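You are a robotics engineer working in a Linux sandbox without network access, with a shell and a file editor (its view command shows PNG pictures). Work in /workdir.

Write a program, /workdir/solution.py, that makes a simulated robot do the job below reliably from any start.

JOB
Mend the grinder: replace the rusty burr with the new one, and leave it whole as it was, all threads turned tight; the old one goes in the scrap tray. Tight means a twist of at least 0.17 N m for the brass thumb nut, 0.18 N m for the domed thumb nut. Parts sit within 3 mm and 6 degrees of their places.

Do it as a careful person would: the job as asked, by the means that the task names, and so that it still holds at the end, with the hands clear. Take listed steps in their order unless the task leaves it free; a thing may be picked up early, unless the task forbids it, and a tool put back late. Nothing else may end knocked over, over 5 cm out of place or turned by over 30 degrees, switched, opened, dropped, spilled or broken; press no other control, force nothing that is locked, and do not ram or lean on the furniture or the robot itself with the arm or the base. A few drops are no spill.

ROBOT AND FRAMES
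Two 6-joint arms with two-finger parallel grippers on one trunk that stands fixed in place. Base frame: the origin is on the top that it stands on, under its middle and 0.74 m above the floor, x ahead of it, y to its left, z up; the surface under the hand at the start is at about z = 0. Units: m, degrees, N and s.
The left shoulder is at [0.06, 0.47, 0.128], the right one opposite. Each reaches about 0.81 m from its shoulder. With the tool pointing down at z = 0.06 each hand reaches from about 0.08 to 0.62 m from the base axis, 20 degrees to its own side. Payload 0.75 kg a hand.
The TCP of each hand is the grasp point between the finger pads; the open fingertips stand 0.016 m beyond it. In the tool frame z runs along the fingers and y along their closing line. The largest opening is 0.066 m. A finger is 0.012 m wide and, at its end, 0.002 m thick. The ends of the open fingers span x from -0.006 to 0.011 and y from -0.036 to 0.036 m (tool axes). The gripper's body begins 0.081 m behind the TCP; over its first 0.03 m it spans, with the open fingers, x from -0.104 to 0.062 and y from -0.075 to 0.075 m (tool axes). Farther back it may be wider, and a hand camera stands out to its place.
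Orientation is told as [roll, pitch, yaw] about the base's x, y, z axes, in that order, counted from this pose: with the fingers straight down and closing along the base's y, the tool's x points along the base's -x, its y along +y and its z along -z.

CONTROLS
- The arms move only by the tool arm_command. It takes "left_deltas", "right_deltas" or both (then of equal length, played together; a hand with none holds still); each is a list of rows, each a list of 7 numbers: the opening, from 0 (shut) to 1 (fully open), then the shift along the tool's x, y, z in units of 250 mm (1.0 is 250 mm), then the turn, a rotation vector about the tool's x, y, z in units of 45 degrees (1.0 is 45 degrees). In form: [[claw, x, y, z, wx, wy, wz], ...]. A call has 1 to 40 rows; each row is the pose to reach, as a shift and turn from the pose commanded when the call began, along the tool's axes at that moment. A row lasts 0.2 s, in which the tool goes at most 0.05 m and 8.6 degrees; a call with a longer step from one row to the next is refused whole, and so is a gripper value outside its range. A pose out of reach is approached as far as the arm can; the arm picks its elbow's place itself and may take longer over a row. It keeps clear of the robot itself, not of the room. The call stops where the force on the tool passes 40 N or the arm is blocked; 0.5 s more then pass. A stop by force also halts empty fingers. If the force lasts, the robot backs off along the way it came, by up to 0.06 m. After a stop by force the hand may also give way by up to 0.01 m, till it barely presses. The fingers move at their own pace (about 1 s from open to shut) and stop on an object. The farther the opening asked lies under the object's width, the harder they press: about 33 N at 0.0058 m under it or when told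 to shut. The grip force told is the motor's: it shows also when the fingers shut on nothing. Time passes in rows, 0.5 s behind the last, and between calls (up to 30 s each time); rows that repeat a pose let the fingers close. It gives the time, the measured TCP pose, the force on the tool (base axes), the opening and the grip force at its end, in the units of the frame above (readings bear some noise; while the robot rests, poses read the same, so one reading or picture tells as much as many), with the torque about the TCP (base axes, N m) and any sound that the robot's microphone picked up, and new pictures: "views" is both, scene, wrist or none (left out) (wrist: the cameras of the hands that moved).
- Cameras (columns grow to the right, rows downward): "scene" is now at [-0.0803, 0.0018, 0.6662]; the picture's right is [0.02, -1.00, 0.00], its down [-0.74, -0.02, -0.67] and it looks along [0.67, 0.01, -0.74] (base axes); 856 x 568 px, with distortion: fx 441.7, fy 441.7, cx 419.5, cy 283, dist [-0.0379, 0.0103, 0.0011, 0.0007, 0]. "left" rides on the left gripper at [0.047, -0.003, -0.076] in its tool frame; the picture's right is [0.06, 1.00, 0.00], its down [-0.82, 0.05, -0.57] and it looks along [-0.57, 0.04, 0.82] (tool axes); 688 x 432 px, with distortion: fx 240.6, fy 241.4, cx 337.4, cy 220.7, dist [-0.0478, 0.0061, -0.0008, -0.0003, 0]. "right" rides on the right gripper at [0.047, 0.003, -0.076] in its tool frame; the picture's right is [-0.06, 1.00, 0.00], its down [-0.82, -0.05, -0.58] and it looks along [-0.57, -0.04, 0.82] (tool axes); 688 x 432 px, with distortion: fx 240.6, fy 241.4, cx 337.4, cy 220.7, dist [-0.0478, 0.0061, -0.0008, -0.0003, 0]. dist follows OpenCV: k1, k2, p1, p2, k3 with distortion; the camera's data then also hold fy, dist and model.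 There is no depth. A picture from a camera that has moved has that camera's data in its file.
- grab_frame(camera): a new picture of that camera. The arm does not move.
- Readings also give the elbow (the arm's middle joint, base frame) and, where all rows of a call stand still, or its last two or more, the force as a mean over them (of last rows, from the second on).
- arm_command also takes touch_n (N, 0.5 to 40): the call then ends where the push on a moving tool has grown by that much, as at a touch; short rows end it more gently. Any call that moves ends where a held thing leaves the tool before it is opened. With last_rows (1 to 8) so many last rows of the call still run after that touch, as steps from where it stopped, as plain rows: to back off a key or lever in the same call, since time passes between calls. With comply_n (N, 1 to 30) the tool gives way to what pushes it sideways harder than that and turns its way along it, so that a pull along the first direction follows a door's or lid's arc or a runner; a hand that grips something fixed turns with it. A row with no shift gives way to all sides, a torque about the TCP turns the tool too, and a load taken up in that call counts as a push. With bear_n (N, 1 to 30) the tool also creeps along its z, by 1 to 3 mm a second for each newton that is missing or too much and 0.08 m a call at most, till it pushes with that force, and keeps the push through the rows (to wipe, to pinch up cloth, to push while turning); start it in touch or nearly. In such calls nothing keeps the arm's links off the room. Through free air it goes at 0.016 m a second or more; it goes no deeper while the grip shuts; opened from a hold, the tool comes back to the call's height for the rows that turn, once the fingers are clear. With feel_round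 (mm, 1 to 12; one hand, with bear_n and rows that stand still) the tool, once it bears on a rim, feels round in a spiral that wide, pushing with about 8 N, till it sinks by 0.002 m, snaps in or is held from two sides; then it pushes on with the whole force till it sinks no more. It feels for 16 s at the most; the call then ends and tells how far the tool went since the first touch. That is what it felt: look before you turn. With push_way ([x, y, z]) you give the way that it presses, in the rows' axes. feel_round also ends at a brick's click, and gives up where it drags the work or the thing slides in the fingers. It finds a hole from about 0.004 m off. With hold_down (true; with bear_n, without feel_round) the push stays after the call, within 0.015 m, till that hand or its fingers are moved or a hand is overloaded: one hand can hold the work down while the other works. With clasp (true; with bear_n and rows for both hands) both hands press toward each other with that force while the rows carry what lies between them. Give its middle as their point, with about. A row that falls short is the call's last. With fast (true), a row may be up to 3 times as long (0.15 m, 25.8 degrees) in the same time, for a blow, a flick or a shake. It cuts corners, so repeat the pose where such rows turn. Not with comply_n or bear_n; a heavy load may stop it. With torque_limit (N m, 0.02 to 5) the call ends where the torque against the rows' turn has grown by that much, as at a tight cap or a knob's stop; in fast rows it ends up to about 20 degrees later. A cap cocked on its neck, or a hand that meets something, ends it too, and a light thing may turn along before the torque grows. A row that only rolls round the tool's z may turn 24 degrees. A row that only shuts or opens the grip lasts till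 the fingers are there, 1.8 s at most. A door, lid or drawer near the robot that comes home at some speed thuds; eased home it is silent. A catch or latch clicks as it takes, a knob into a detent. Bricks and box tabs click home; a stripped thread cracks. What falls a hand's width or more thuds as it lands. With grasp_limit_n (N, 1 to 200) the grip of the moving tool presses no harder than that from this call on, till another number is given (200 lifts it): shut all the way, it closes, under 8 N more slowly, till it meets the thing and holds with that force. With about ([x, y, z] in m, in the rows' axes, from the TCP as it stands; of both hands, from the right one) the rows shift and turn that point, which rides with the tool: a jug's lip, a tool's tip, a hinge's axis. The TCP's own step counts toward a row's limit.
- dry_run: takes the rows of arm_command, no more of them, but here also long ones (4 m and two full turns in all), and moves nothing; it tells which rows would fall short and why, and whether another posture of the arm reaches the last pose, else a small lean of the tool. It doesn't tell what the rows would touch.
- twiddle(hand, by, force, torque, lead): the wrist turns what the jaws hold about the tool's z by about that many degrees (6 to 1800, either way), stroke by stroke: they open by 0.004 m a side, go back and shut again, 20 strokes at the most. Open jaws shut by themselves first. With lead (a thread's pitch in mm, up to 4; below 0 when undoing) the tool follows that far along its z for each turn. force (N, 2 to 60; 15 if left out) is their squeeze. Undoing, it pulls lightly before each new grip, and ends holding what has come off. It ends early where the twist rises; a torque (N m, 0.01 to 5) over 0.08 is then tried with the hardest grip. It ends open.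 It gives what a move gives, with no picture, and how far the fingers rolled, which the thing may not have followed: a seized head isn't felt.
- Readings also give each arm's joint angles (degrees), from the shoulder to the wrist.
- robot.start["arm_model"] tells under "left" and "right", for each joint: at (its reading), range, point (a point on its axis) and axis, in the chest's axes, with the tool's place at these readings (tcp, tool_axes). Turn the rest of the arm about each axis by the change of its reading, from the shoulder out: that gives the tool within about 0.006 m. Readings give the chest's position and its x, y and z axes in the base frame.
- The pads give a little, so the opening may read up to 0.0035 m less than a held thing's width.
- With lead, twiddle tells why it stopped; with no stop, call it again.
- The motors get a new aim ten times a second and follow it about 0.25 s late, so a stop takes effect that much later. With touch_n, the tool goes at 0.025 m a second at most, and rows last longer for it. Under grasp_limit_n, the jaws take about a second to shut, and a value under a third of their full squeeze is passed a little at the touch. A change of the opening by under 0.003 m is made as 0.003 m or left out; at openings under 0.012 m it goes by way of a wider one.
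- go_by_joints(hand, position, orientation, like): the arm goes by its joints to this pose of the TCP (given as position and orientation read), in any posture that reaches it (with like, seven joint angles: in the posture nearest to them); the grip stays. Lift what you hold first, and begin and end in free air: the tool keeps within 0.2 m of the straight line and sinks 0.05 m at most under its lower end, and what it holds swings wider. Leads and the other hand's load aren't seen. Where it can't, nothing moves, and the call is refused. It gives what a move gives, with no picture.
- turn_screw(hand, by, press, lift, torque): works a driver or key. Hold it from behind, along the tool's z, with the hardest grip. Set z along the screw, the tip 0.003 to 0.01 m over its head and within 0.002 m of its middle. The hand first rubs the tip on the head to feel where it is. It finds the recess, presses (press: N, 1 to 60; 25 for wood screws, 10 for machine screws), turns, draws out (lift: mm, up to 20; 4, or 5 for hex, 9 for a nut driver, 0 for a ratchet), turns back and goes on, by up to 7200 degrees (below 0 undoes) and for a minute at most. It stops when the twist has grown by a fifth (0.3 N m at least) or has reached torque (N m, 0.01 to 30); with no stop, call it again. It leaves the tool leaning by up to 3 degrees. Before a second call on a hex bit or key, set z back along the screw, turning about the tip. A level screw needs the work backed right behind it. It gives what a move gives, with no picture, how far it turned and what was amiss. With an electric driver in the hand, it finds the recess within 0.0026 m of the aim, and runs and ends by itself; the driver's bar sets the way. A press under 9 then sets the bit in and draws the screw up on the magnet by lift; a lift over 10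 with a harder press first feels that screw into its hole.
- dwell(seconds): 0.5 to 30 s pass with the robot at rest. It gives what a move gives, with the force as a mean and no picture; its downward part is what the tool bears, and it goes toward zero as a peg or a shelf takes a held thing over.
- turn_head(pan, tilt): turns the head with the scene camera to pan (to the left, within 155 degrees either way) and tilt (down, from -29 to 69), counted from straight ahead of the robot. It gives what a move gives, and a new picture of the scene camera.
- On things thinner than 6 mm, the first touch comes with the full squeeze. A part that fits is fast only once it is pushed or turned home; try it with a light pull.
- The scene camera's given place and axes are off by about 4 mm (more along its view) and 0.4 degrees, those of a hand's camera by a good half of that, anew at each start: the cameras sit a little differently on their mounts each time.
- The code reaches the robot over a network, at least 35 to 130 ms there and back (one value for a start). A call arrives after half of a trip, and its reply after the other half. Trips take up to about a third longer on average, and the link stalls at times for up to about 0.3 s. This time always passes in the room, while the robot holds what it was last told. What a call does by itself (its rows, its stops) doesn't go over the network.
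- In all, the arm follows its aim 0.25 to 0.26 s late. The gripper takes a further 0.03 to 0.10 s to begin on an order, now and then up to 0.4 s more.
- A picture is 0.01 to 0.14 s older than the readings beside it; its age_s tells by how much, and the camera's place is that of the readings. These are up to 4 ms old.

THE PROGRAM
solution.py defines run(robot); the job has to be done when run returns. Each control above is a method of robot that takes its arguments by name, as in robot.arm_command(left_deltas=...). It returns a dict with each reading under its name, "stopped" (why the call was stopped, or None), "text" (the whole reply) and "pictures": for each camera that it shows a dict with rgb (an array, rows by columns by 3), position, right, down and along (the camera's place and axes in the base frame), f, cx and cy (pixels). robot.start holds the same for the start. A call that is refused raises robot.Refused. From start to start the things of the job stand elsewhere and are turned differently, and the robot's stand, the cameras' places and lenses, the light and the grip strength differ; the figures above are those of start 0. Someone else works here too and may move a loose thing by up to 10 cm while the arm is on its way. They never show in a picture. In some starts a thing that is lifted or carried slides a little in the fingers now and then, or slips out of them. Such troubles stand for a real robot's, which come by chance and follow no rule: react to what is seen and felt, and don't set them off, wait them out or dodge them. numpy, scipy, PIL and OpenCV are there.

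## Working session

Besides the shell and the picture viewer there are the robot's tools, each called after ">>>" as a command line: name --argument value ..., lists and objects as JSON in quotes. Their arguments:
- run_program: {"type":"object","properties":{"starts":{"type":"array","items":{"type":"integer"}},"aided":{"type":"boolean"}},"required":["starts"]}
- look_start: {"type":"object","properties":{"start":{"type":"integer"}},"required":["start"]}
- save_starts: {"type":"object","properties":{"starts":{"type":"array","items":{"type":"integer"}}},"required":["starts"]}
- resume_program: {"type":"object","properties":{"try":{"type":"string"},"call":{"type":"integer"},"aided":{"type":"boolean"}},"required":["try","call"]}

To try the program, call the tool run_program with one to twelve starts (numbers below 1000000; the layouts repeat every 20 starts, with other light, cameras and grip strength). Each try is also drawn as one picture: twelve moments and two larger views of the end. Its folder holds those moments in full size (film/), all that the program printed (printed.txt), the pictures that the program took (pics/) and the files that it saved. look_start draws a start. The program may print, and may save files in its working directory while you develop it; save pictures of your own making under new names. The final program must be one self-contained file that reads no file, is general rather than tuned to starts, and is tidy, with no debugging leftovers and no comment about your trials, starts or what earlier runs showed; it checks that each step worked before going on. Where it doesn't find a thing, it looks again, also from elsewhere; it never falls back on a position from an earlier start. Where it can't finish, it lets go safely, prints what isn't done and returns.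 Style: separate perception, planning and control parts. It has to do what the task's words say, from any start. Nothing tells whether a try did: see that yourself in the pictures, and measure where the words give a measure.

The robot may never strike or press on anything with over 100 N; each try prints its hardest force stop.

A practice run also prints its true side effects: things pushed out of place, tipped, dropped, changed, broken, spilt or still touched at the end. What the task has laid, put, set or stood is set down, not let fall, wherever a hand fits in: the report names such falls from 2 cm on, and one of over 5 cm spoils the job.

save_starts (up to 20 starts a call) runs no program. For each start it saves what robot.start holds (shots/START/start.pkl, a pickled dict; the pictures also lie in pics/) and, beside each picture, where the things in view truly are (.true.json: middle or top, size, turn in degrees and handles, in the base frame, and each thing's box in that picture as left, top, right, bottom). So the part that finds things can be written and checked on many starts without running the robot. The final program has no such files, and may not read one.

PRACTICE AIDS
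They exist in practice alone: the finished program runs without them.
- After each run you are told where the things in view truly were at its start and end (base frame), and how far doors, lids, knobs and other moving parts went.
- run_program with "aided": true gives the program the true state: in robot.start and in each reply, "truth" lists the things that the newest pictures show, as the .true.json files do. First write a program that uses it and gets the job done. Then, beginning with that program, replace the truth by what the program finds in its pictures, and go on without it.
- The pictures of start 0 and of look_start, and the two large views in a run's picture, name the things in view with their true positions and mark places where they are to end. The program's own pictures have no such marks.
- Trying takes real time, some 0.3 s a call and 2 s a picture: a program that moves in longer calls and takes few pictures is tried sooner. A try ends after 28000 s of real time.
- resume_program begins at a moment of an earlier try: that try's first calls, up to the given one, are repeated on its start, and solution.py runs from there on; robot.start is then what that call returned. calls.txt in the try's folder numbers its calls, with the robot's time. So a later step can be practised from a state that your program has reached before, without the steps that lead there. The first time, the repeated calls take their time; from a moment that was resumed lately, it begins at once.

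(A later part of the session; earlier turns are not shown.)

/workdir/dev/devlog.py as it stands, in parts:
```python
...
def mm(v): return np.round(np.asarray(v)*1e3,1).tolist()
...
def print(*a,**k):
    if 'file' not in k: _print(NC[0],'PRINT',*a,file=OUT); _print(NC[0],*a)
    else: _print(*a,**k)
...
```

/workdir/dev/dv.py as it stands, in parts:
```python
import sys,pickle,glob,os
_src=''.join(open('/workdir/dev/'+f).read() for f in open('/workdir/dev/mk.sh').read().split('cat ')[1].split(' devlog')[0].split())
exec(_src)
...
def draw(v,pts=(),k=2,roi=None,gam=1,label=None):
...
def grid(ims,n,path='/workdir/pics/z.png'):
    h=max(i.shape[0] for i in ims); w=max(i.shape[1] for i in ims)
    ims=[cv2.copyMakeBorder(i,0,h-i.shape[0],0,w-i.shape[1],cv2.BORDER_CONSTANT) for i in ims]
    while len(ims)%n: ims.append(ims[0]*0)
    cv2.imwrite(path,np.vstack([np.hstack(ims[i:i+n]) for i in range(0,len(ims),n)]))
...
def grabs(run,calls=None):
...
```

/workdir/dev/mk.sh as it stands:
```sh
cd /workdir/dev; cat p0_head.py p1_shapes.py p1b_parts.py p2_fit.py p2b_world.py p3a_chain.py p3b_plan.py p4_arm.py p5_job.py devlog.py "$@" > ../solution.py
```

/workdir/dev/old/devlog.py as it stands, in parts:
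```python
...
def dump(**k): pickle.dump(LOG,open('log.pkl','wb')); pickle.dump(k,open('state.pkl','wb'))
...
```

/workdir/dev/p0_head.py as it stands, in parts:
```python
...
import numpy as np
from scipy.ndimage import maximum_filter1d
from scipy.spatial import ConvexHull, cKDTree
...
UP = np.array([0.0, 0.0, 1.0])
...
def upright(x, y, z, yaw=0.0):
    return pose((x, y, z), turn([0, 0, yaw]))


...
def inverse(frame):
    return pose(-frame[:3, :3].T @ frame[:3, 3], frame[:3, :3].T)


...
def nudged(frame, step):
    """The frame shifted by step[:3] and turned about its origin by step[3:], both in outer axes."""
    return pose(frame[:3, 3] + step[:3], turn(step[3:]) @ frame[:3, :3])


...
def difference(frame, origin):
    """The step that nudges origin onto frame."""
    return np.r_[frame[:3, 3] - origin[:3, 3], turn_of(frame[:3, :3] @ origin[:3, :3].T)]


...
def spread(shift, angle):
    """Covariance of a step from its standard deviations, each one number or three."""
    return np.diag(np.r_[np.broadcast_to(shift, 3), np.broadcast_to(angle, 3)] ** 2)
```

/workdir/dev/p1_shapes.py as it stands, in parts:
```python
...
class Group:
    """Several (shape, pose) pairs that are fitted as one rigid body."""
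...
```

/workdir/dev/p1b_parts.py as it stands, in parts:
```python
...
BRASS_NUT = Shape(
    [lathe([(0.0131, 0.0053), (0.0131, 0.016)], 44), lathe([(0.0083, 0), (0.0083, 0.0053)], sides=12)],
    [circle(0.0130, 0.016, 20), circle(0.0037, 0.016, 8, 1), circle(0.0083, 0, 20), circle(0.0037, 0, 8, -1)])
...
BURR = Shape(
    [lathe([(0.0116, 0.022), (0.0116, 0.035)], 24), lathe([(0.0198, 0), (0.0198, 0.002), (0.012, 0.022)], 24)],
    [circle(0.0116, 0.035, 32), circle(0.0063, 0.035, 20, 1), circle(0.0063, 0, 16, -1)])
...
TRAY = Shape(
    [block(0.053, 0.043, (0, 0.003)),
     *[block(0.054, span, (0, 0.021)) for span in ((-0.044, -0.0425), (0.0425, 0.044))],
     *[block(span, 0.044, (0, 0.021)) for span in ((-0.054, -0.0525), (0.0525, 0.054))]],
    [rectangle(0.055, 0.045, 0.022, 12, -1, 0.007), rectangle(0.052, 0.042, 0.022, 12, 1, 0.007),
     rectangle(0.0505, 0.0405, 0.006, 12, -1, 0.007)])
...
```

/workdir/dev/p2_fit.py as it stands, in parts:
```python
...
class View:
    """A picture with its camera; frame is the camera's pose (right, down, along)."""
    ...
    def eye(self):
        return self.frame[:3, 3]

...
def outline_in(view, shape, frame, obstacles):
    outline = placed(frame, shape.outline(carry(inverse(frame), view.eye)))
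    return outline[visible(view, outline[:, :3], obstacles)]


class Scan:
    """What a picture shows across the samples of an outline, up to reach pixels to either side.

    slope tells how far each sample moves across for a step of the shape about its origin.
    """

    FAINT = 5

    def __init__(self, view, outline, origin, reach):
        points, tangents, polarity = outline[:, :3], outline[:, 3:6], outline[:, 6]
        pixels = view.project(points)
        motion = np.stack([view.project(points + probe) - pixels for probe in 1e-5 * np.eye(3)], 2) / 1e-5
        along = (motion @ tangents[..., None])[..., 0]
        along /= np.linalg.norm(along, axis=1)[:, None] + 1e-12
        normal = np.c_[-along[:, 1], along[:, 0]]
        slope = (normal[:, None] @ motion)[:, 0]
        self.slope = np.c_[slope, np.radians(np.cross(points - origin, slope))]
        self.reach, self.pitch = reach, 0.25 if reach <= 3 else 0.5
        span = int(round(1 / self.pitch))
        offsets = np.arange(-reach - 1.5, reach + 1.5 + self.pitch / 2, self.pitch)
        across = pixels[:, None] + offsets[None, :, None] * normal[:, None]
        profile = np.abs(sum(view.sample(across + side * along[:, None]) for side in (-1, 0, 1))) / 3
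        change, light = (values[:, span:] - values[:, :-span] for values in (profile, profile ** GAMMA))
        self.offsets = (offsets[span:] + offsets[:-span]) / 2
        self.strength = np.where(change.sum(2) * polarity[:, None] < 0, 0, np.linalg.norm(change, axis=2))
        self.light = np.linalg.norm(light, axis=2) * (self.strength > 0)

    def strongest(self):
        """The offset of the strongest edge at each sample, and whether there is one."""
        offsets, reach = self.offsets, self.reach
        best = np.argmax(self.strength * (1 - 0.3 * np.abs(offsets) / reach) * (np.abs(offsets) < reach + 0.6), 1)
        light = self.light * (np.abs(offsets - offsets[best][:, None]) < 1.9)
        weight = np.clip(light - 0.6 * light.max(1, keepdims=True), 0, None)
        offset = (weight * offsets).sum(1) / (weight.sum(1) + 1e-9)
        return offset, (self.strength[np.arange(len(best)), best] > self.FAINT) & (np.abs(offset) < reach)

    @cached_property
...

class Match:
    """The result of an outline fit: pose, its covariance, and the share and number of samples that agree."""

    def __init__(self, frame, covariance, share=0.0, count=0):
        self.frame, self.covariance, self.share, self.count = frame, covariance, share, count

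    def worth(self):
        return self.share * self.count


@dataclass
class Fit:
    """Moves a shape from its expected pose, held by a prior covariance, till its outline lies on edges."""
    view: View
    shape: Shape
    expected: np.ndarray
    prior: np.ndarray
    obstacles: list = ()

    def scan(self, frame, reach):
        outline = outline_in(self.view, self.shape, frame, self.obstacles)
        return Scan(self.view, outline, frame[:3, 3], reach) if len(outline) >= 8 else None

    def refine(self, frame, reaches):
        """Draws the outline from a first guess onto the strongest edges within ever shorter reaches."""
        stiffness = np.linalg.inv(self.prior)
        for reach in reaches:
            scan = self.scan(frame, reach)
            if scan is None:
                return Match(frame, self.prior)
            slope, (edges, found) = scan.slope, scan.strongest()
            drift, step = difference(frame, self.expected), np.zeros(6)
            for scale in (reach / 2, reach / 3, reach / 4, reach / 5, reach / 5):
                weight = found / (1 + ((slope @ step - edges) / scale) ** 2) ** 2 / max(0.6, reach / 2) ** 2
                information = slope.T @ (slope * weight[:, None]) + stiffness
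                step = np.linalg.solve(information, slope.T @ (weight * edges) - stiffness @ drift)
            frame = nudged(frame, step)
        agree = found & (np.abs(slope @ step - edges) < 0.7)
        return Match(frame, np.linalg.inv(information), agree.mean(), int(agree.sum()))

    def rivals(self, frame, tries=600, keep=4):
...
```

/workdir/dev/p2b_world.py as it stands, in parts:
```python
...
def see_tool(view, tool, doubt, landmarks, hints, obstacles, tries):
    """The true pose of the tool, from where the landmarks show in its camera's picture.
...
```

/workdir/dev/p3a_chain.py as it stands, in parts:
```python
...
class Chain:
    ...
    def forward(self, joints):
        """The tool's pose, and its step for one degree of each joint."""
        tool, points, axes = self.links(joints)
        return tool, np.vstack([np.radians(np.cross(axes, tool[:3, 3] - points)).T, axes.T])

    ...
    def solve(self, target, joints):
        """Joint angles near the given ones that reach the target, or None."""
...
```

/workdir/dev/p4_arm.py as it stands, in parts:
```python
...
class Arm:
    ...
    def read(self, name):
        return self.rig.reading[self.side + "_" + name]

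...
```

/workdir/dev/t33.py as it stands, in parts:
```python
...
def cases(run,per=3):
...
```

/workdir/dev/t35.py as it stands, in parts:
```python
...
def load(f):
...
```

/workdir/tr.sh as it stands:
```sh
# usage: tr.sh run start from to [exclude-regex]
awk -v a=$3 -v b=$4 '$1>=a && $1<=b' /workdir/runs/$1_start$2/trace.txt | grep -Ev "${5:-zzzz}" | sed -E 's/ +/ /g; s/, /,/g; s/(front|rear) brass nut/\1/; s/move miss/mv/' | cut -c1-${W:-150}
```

View /workdir/pics/z.png

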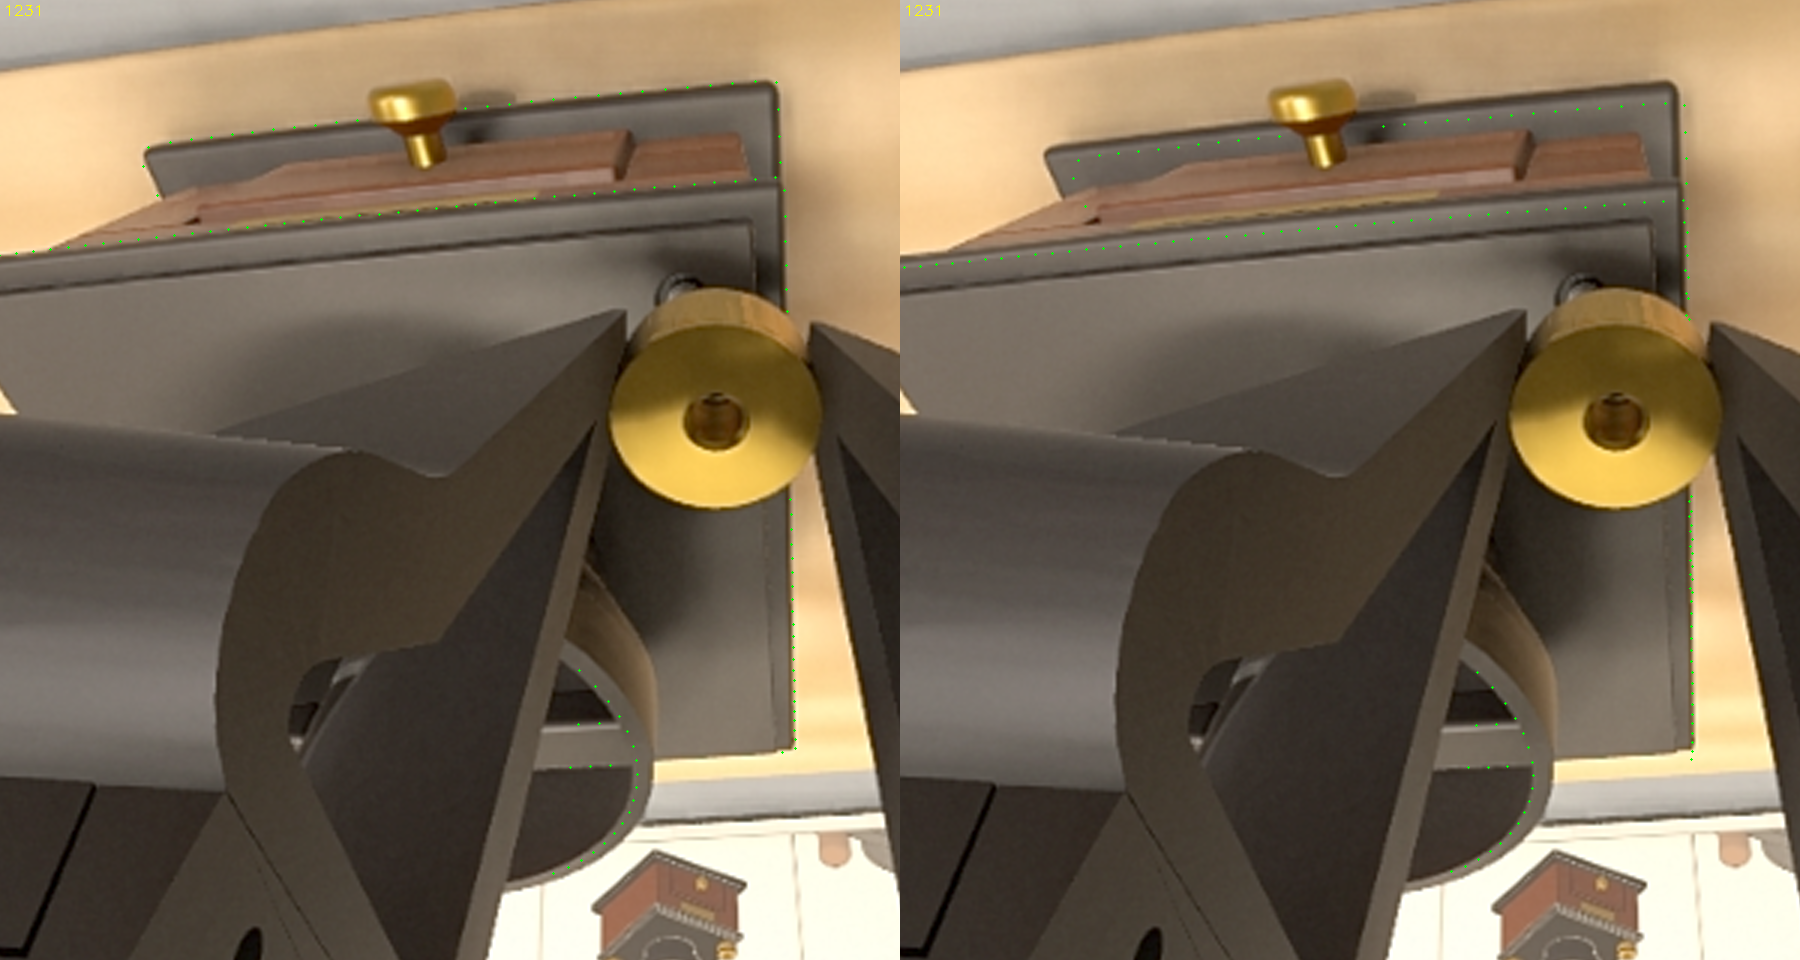

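```bash
cd /workdir/dev; export OMP_NUM_THREADS=1 OPENBLAS_NUM_THREADS=1; mkdir -p old17; cp p*.py devlog.py old17/; cat > t37.py <<'EOF'
# caches labelled fix cases
from t33 import *
NM={id(v):k for k,v in list(globals().items()) if isinstance(v,Shape)}
out=[]
for s in (2,3,16,19):
    D={d['call']:d for d in pickle.load(open('fix_17_%d.pkl'%s,'rb'))}
    for c in cases((17,s)):
        d=D.get(c['call'])
        if d is None or d['weight'] or d['align'] and d['count']<100: continue
        bad=d['align'] or (s,c['call']) in((2,633),(16,301),(16,375),(16,377),(3,1078),(3,1134),(3,1189))
        v=c['view']; T=d['seen'] if bad else c['after']
        enc=lambda M:[(NM[id(a)],f) for a,f in M]
        q=c['chain'].solve(T,c['joints']); J=c['chain'].forward(q)[1]
        out.append(dict(key=(s,c['call'],c['name'][:5]),T=T,J=J,body=c['body'],marks=enc(c['marks']),hints=enc(c['hints']),others=enc(c['others']),pic={**v.d['cam'],'rgb':v.rgb.copy()},covered=v.covered,mount=v.d['mount']))
pickle.dump(out,open('/workdir/dev/fixcases.pkl','wb')); print(len(out))
EOF
python t37.py; cat > t38.py <<'EOF'
from dv import *
import time
C=pickle.load(open('fixcases.pkl','rb')); rng=np.random.default_rng(1); bad=[]; sh=[]; t0=time.time(); E=[]
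for c in C[::int(sys.argv[1])]+[c for c in C if c['key'][:2] in((3,1078),(3,1134),(3,1231),(3,1258))]:
    v=View(c['pic']); v.covered=c['covered']; T=c['T']; dec=lambda M:[(globals()[a],f) for a,f in M]
    r=T[:3,3]-c['body'][:3,3]; B=np.zeros((6,3)); B[:2,:2]=-np.eye(2); B[:3,2]=-np.radians(np.cross(UP,r)); B[5,2]=-1
    H=np.c_[c['J'],B]; P=H@np.diag(np.r_[[.15]*3,[.3]*3,.003,.003,1.5]**2)@H.T+spread(.0003,.05)
    G=nudged(T,rng.multivariate_normal(np.zeros(6),P*.5)); v.frame=G@c['mount']
    m=see_tool(v,G,P,dec(c['marks']),dec(c['hints']),dec(c['others']),12); e=difference(m.frame,T); sh.append(m.share); E.append(np.linalg.norm(e[:3]))
    if E[-1]>.0018: bad.append((c['key'],mm(e[:3]),round(float(m.share),2)))
print(len(sh),np.percentile(sh,[0,5,25,50,75]).round(2),mm(np.percentile(E,[50,90])),'%.1fs each'%((time.time()-t0)/len(sh)),bad)
EOF
python t38.py 2 > /tmp/a.txt 2>&1 &
sleep 8; python - <<'EOF'
s=open('/workdir/dev/p2_fit.py').read()
s=s.replace("""        offsets = np.arange(-reach - 1.5, reach + 1.5 + self.pitch / 2, self.pitch)
""","""        offsets = np.arange(-reach - 3, reach + 3 + self.pitch / 2, self.pitch)
""")
s=s.replace("""        self.strength = np.where(change.sum(2) * polarity[:, None] < 0, 0, np.linalg.norm(change, axis=2))
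        self.light = np.linalg.norm(light, axis=2) * (self.strength > 0)
""","""        rise = np.where(change.sum(2) * polarity[:, None] < 0, 0, np.linalg.norm(change, axis=2))
        shading = minimum_filter1d(rise, 4 * span + 1, axis=1)
        self.strength, self.light = rise - shading, np.linalg.norm(light, axis=2) * (rise > 0)
""")
s=s.replace("""and whether there is one.\"\"\"
        offsets, reach""","""and how clear it is, from 0 to 1.\"\"\"
        offsets, reach""")
s=s.replace("""        return offset, (self.strength[np.arange(len(best)), best] > self.FAINT) & (np.abs(offset) < reach)
""","""        strength = self.strength[np.arange(len(best)), best]
        return offset, (strength > self.FAINT) * (np.abs(offset) < reach) * strength / (strength + self.CLEAR)
""")
s=s.replace("    FAINT = 5\n","    FAINT, CLEAR = 5, 15\n")
s=s.replace('''class Match:
    """The result of an outline fit: pose, its covariance, and the share and number of samples that agree."""

    def __init__(self, frame, covariance, share=0.0, count=0):
        self.frame, self.covariance, self.share, self.count = frame, covariance, share, count

    def worth(self):
        return self.share * self.count
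''','''@dataclass
class Match:
    """The result of an outline fit."""
    frame: np.ndarray
    covariance: np.ndarray
    share: float = 0.0      # of the outline's samples that lie on an edge,
    count: int = 0          # their number, and
    clarity: float = 0.0    # how clear these edges are

    def worth(self):
        return self.share * self.count * self.clarity
''')
s=s.replace("slope, (edges, found) = scan.slope, scan.strongest()\n","slope, (edges, clarity) = scan.slope, scan.strongest()\n")
s=s.replace("weight = found / (1","weight = (clarity > 0) / (1")
s=s.replace("""        agree = found & (np.abs(slope @ step - edges) < 0.7)
        return Match(frame, np.linalg.inv(information), agree.mean(), int(agree.sum()))
""","""        agree = (clarity > 0) & (np.abs(slope @ step - edges) < 0.7)
        count = int(agree.sum())
        return Match(frame, np.linalg.inv(information), agree.mean(), count, clarity[agree].sum() / max(count, 1))
""")
open('/workdir/dev/p2_fit.py','w').write(s)
s=open('/workdir/dev/p0_head.py').read().replace("import maximum_filter1d","import maximum_filter1d, minimum_filter1d")
open('/workdir/dev/p0_head.py','w').write(s)
EOF
python t38.py 2; wait; cat /tmp/a.txt
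```

```text
Traceback (most recent call last):
  File "/workdir/dev/t38.py", line 3, in <module>
    C=pickle.load(open('fixcases.pkl','rb')); rng=np.random.default_rng(1); bad=[]; sh=[]; t0=time.time(); E=[]
                  ~~~~^^^^^^^^^^^^^^^^^^^^^
FileNotFoundError: [Errno 2] No such file or directory: 'fixcases.pkl'Traceback (most recent call last):
  File "/workdir/dev/t37.py", line 13, in <module>
    q=c['chain'].solve(T,c['joints']); J=c['chain'].forward(q)[1]
                                         ~~~~~~~~~~~~~~~~~~^^^
  File "<string>", line 934, in forward
  File "<string>", line 923, in links
TypeError: unsupported operand type(s) for -: 'NoneType' and 'float'
Traceback (most recent call last):
  File "/workdir/dev/t38.py", line 3, in <module>
    C=pickle.load(open('fixcases.pkl','rb')); rng=np.random.default_rng(1); bad=[]; sh=[]; t0=time.time(); E=[]
                  ~~~~^^^^^^^^^^^^^^^^^^^^^
FileNotFoundError: [Errno 2] No such file or directory: 'fixcases.pkl'
```

```bash
cd /workdir/dev; export OMP_NUM_THREADS=1 OPENBLAS_NUM_THREADS=1; sed -i "s/q=c\['chain'\].solve(T,c\['joints'\]);/q=c['joints'];/" t37.py; sed -i "s#open('/workdir/dev/'+f)#open(os.environ.get('SRC','/workdir/dev/')+f)#" dv.py; python t37.py; SRC=/workdir/dev/old17/ python t38.py 2 > /tmp/a.txt 2>&1 &
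cd /workdir/dev; export OMP_NUM_THREADS=1 OPENBLAS_NUM_THREADS=1; python t38.py 2; wait; cat /tmp/a.txt
```

```text
167
88 [0.61 0.7  0.8  0.85 0.89] [0.1, 0.4] 0.5s each []
88 [0.54 0.69 0.79 0.83 0.88] [0.1, 0.3] 0.5s each []
```

```bash
cd /workdir/dev; export OMP_NUM_THREADS=1 OPENBLAS_NUM_THREADS=1; sed -i 's/(3,1258))\]:/(3,1258))]*8:/; s/P\*.5/P/' t38.py; (SRC=/workdir/dev/old17/ python t38.py 1 > /tmp/a.txt 2>&1 &) ; python t38.py 1 | cut -c1-1200; sleep 12; cut -c1-1200 /tmp/a.txt
```

```text
199 [0.16 0.71 0.78 0.83 0.87] [0.2, 0.7] 0.7s each [((3, 335, 'rusty'), [-3.3, 3.4, -3.4], 0.16), ((3, 1078, 'front'), [0.7, -0.2, -2.1], 0.76), ((3, 1078, 'front'), [0.6, 0.1, -2.3], 0.76)]
199 [0.26 0.7  0.77 0.83 0.87] [0.2, 0.8] 0.6s each [((3, 264, 'rear '), [-0.1, -5.1, -0.1], 0.33), ((3, 335, 'rusty'), [-2.2, -0.4, 2.8], 0.26), ((3, 1078, 'front'), [0.7, -0.2, -2.2], 0.76), ((3, 1078, 'front'), [0.6, 0.1, -2.3], 0.76)]
```

```bash
cd /workdir/dev; export OMP_NUM_THREADS=1 OPENBLAS_NUM_THREADS=1; cat > t31.py <<'EOF'
from dv import *
C=pickle.load(open('fixcases.pkl','rb')); D={d['call']:d for d in pickle.load(open('fix_17_3.pkl','rb'))}
for c in C:
    if c['key'][:2] in((3,1078),(3,1134),(3,1231),(3,1258)):
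        v=View(c['pic']); v.covered=c['covered']; dec=lambda M:[(globals()[a],f) for a,f in M]; d=D[c['key'][1]]
        for T in (d['after'],d['seen']):
            v.frame=T@c['mount']; m=Fit(v,Group([(s,inverse(T)@f) for s,f in dec(c['marks'])]),T,spread(.001,.2),dec(c['others'])).refine(T,(1.5,1.5))
            print(c['key'],np.allclose(T,c['T']),'%.2f %d %.2f %.0f'%(m.share,m.count,m.clarity,m.worth()))
# false and true part fits
for run,calls,sh in (((17,16),[406,417,420,423,428,440,443,446,448],BURR),((17,3),[1054,1060,1062,1065,985],BRASS_NUT)):
    for v in grabs(run,calls):
        if 'fits' not in v.d: continue
        o=[]
        for f in sorted(v.d['fits'],key=lambda f:-f[3])[:3]:
            m=Fit(v,sh,f[2],spread(.001,.5)).refine(f[2],(1.5,)); o.append('%.2f->%.2f/%d c%.2f'%(f[3],m.share,m.count,m.clarity))
        print(run,v.i,o)
EOF
python t31.py
```

```text
(3, 1078, 'front') False 0.70 93 0.51 33
(3, 1078, 'front') True 0.81 105 0.77 66
(3, 1134, 'front') False 0.70 91 0.54 34
(3, 1134, 'front') True 0.76 104 0.73 58
(3, 1231, 'front') True 0.81 106 0.79 68
(3, 1231, 'front') False 0.83 119 0.56 55
(3, 1258, 'front') True 0.77 122 0.78 73
(3, 1258, 'front') False 0.81 129 0.58 61
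(17, 16) 406 ['0.26->0.18/12 c0.69']
(17, 16) 417 ['0.49->0.00/0 c0.00', '0.48->0.53/50 c0.76', '0.47->0.53/50 c0.76']
(17, 16) 420 ['0.52->0.55/52 c0.76', '0.49->0.55/52 c0.75', '0.48->0.52/49 c0.79']
(17, 16) 423 ['0.58->0.57/54 c0.75']
(17, 16) 428 ['0.42->0.35/33 c0.74']
(17, 16) 440 ['0.92->0.79/75 c0.69', '0.63->0.63/50 c0.70', '0.58->0.52/49 c0.84']
(17, 16) 443 ['0.78->0.78/73 c0.79', '0.49->0.48/34 c0.74', '0.45->0.21/20 c0.51']
(17, 16) 448 ['0.70->0.69/65 c0.67']
(17, 3) 985 ['0.86->0.83/58 c0.72']
(17, 3) 1054 ['0.33->0.29/21 c0.47']
(17, 3) 1060 ['0.71->0.60/47 c0.36', '0.59->0.18/15 c0.49', '0.58->0.57/41 c0.75']
(17, 3) 1062 ['0.67->0.69/50 c0.64', '0.60->0.56/40 c0.59', '0.54->0.47/34 c0.61']
(17, 3) 1065 ['0.82->0.81/58 c0.71']
```

```bash
cd /workdir; W=190 sh tr.sh 017 2 1426 1645 "move miss|feel miss|lowered|>>|WITHDRAW|BRING| fix |take_in|tray" | sed -E 's/ q \[[^]]*\]//; s/ miss \[[^]]*\]//; s/ yaw [-0-9.]*//; s/ Tz [-0-9.]*//' | cut -c1-170 | head -60
```

```text
1426 PRINT Setback: the front slipped out of the hand
1428 FIND front ([139,-1,32],0,0) t 2482.2
1430 travel left p [256.7,469.6,287.5] F [3.6,-0.2,1.8] w 21.1/0
1431 travel right p [211.8,-42.5,173.0] F [-0.7,-3.8,-0.6] w 34.6/0
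1433 guesses front [('1.09 0.85/61',([146,-28,-1],0,0)),('0.78 0.78/51',([196,6,25],107,2)),('0.74 0.53/40',([-2,43,14],49,-159))] TRUE d=[3,8,-1] tilt 180
1434 travel right p [180.3,-85.2,82.4] F [3.1,5.2,-0.8] w 65.6/0
1435 guesses front [('1.07 0.81/61',([147,-25,19],177,26)),('1.02 0.76/59',([144,-19,13],103,-57)),('0.98 0.65/52',([148,-26,-1],0,0))] TRUE d=[4,12,3] tilt 180
1435 recognise front ([147,-25,19],177,26) TRUE d=[4,12,3] tilt 180
1435 TAKE front right lean 38 t 2505.6
1437 travel right p [149.5,-29.9,62.6] F [0.1,0.9,2.5] w 34.6/0
1438 sight front True 0.82/63#0 [147.4,-26.1,18.9] tl 178 TRUE d=[5,10,3] tilt 180
1442 sight front True 0.79/59#0 [147.5,-25.8,18.5] tl 178 TRUE d=[5,10,3] tilt 180
1444 sight front True 0.80/56#0 [147.2,-26.1,17.8] tl 178 TRUE d=[4,10,2] tilt 180
1447 PRINT Setback: the right arm stopped in row 1 (right hand): the force on the tool passed its limit at 50 N (the readings are from after the stop); the commanded pose
1449 travel right p [259.7,-471.6,287.9] F [1.3,0.4,-1.5] w 34.6/0
1451 travel right p [263.0,4.6,247.9] F [-3.1,-7.7,-2.5] w 34.6/0
1455 travel right p [258.2,-470.1,289.4] F [3.2,0.4,2.8] w 65.6/0
1456 travel left p [282.5,77.1,259.2] F [-2.9,6.1,-3.1] w 21.1/0
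1459 TAKE front right lean 38 t 2559.9
1460 travel left p [259.7,468.6,289.1] F [2.8,0.1,1.0] w 65.9/0
1462 travel right p [150.9,-35.3,55.4] F [-1.3,-4.4,0.8] w 34.6/0
1463 sight front True 0.80/60#0 [145.3,-33.8,16.6] tl 177 TRUE d=[3,2,1] tilt 180
1467 sight front True 0.82/61#0 [145.1,-33.7,16.7] tl 178 TRUE d=[2,2,1] tilt 180
1469 sight front True 0.84/62#0 [145.4,-34.2,16.9] tl 179 TRUE d=[3,2,1] tilt 180
1478 load 0.43/26#3 H [-1.8,4.9,8.9] rel [-89.8,-150.3,-67.4] [-0.3,178.7,-1.0] TRUE d=[-2,1,-3] tilt 180
1480 travel right p [252.6,-254.9,83.1] F [-3.8,-3.1,-1.0] w 24.8/33
1481 load 0.38/23#7 H [-4.8,5.3,6.5] rel [20.8,-365.0,-26.0] [-74.9,-96.6,92.0] TRUE d=[-4,7,1] tilt 104
1496 sight front False 0.36/26#0 [246.0,-256.3,12.9] tl 0 TRUE d=[-3,14,-3] tilt 90
1497 sight front False 0.35/25#0 [246.0,-256.3,12.9] tl 0 TRUE d=[-3,14,-3] tilt 90
1497 PRINT Setback: the front is not where it should be
1499 FIND front ([246,-256,13],0,138) t 2616.8
1500 travel right p [228.2,-287.4,195.2] F [3.0,3.2,1.0] w 34.8/0
1502 guesses front [('0.96 0.77/56',([234,-274,24],91,33)),('0.78 0.58/46',([310,-334,14],88,87)),('0.77 0.60/30',([323,-337,7],50,0))] TRUE d=[-8,0,0] tilt 90
1503 travel right p [241.3,-270.1,97.8] F [-0.7,1.1,1.7] w 65.9/0
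1504 guesses front [('1.00 0.85/71',([253,-263,26],88,-146)),('0.88 0.68/50',([236,-275,26],92,35)),('0.79 0.49/37',([239,-264,18],47,-41))] TRUE d=[-2,2,2] tilt 90
1504 recognise front ([253,-263,26],88,-146) TRUE d=[-2,2,2] tilt 90
1504 TAKE front right lean 25 t 2628.1
1506 travel right p [241.6,-271.7,78.7] F [2.9,2.8,-0.5] w 34.8/0
1507 sight front True 0.82/63#0 [254.1,-265.1,26.4] tl 88 TRUE d=[-1,0,3] tilt 90
1509 sight front True 0.81/58#0 [254.6,-264.8,26.5] tl 89 TRUE d=[-1,1,3] tilt 90
1511 sight front True 0.78/53#0 [255.3,-265.1,26.5] tl 90 TRUE d=[0,0,3] tilt 90
1518 load 0.79/34#8 H [-8.7,0.0,14.3] rel [27.5,-381.7,-51.7] [108.0,32.2,-108.7] TRUE d=[-2,-1,2] tilt 90
1519 travel right p [245.9,-256.4,78.9] F [-3.4,-3.8,-0.6] w 23.2/33
1520 load 0.81/34#0 H [-8.7,0.0,14.3] rel [15.5,-372.1,-38.8] [32.2,9.0,-147.0] TRUE d=[-1,3,2] tilt 25
1534 sight front True 0.93/67#0 [241.6,-258.3,14.9] tl 0 TRUE d=[-1,4,3] tilt 0
1534 TAKE front right lean 0 t 2661.2
1535 travel right p [241.9,-257.5,81.0] F [3.2,3.9,0.4] w 34.3/0
1536 sight front True 0.79/57#0 [241.3,-259.9,14.8] tl 0 TRUE d=[-2,2,3] tilt 0
1538 sight front True 0.79/57#0 [241.5,-260.0,15.0] tl 0 TRUE d=[-2,2,3] tilt 0
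1540 sight front True 0.82/59#0 [242.0,-260.1,14.7] tl 0 TRUE d=[-1,2,3] tilt 0
1545 load 0.86/38#6 H [0.6,-0.1,18.0] rel [11.2,-376.0,-66.5] [-0.8,-0.7,-149.9] TRUE d=[-2,2,2] tilt 0
1547 travel right p [141.3,0.3,62.9] F [-1.2,-6.4,0.0] w 23.2/33
1548 load 0.86/38#2 H [-0.9,-0.1,18.0] rel [-92.5,-115.7,-56.1] [0.4,-0.5,-106.1] TRUE d=[0,2,0] tilt 0
1564 sight front True 0.86/62#0 [139.4,1.5,0.0] tl 0 TRUE d=[0,1,0] tilt 0
1564 TAKE front right lean 0 t 2733.7
1565 travel right p [138.6,1.9,62.5] F [0.7,0.7,-3.7] w 34.3/0
1566 sight front True 0.88/63#0 [139.0,1.5,-0.1] tl 0 TRUE d=[0,2,0] tilt 0
1568 sight front True 0.83/60#0 [139.8,1.6,0.3] tl 0 TRUE d=[1,2,0] tilt 0
1570 sight front True 0.86/62#0 [139.9,1.6,0.0] tl 0 TRUE d=[1,2,0] tilt 0
1576 load 0.88/37#0 H [-1.4,-0.2,17.4] rel [-94.2,-115.2,-79.2] [0.4,0.4,-106.6] TRUE d=[2,2,0] tilt 0
```

```bash
cd /workdir; grep -hE "guesses hopper|on_seat" runs/017_start3/trace.txt | sed -E 's/ +/ /g; s/, /,/g' | cut -c1-150; grep -hE "  tray " runs/017_start*/trace.txt | sed -E 's/ +/ /g; s/, /,/g' | cut -c1-120 | awk '!s[$3 $4]++' | head -16
```

```text
551 guesses hopper [('0.95 0.83/210',([366,280,17],0,0)),('0.49 0.32/67',([566,251,1],0,-2)),('0.47 0.30/65',([520,176,10],0,1))] TRUE d=[8,1,5] tilt 
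553 guesses hopper [('1.02 0.82/211',([366,280,17],0,0)),('0.81 0.73/188',([366,280,17],0,90)),('0.78 0.73/189',([366,280,17],0,-90))] TRUE d=[8,2,5] 
725 guesses hopper [('1.12 0.85/216',([362,287,17],0,0)),('0.73 0.83/212',([362,287,17],0,0)),('0.47 0.32/73',([565,251,0],0,-3))] TRUE d=[8,2,5] tilt
727 guesses hopper [('1.10 0.82/211',([362,287,17],0,0)),('0.88 0.70/183',([362,287,17],0,-90)),('0.83 0.71/184',([362,287,17],0,90))] TRUE d=[8,2,5] 
847 guesses hopper [('1.05 0.77/189',([369,320,16],0,-8)),('0.52 0.34/61',([564,248,1],0,-1)),('0.51 0.34/53',([564,264,2],0,-1))] TRUE d=[9,0,4] tilt
849 guesses hopper [('1.11 0.81/207',([368,323,18],0,-8)),('0.82 0.74/190',([368,323,18],0,-98)),('0.82 0.73/188',([368,323,18],0,82))] TRUE d=[8,3,6]
3 tray [('1.11 0.94/113',([283,-363,0],0,0)),('0.98 0.94/113',([283,-363,0],0,180))] [[0.28,-0.365,0.011]]
389 tray [('0.54 0.17/15',([329,-347,0],0,99)),('0.52 0.21/23',([294,-362,-1],0,1))] [[0.28,-0.365,0.011]]
3 tray [('1.03 0.77/92',([280,-361,-2],0,0)),('0.87 0.77/92',([280,-361,-1],0,180))] [[0.28,-0.365,0.011]]
375 tray [('0.65 0.33/34',([281,-363,-1],0,1)),('0.53 0.18/19',([281,-365,1],0,172))] [[0.28,-0.365,0.011]]
377 tray [('1.04 0.76/91',([280,-361,-2],0,0)),('0.86 0.77/92',([280,-361,-1],0,180))] [[0.28,-0.365,0.011]]
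3 tray [('1.09 0.88/106',([282,-362,-1],0,0)),('0.90 0.88/105',([282,-362,-1],0,-180))] [[0.28,-0.365,0.011]]
379 tray [('0.59 0.24/25',([280,-363,1],0,-2)),('0.56 0.25/29',([289,-355,-1],0,90))] [[0.28,-0.365,0.011]]
381 tray [('1.10 0.91/109',([282,-362,-1],0,0)),('0.92 0.89/107',([282,-362,-1],0,-180))] [[0.28,-0.365,0.011]]
3 tray [('1.12 0.93/112',([282,-317,1],0,0)),('0.98 0.93/112',([282,-317,1],0,179))] [[0.28,-0.315,0.011]]
350 tray [('0.71 0.38/39',([289,-316,0],0,0)),('0.57 0.26/28',([314,-316,0],0,0))] [[0.28,-0.315,0.011]]
```

```bash
cd /workdir/dev; export OMP_NUM_THREADS=1 OPENBLAS_NUM_THREADS=1; cat > t31.py <<'EOF'
from dv import *
ims=[]
for run,c,F in (((17,19),379,upright(.280,-.363,0)),((17,16),375,upright(.281,-.363,0))):
    v=grabs(run,[c])[0]; o=outline_in(v,TRAY,F,[])
    ims.append(draw(v,[o],k=3,gam=1,roi=(200,70,480,310)))
grid(ims,2)
EOF
python t31.py
```

```text
Traceback (most recent call last):
  File "/workdir/dev/t31.py", line 4, in <module>
    v=grabs(run,[c])[0]; o=outline_in(v,TRAY,F,[])
      ~~~~~~~~~~~~~~^^^
IndexError: list index out of range
```

View /workdir/pics/z.png

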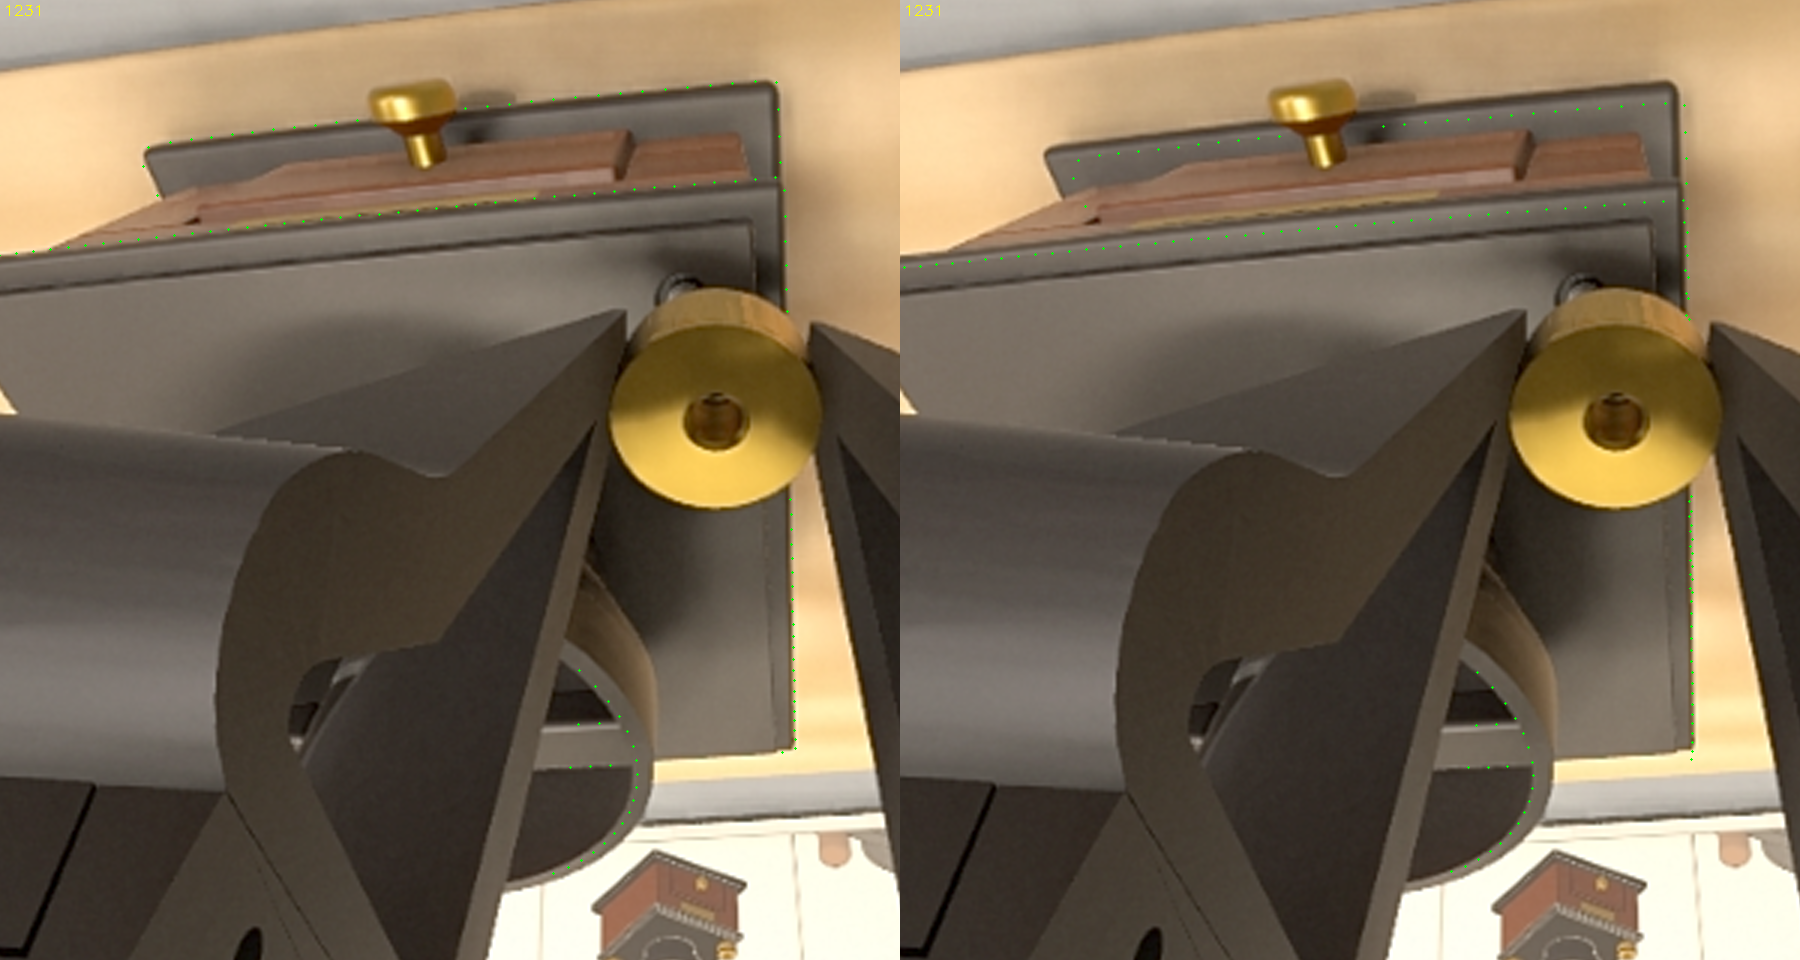

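```bash
cd /workdir/dev; export OMP_NUM_THREADS=1 OPENBLAS_NUM_THREADS=1; sed -i 's/((17,19),379/((17,2),379/; s/((17,16),375/((17,19),375/; s/k=3/k=2.4/' t31.py; python t31.py && echo ok
```

```text
ok
```

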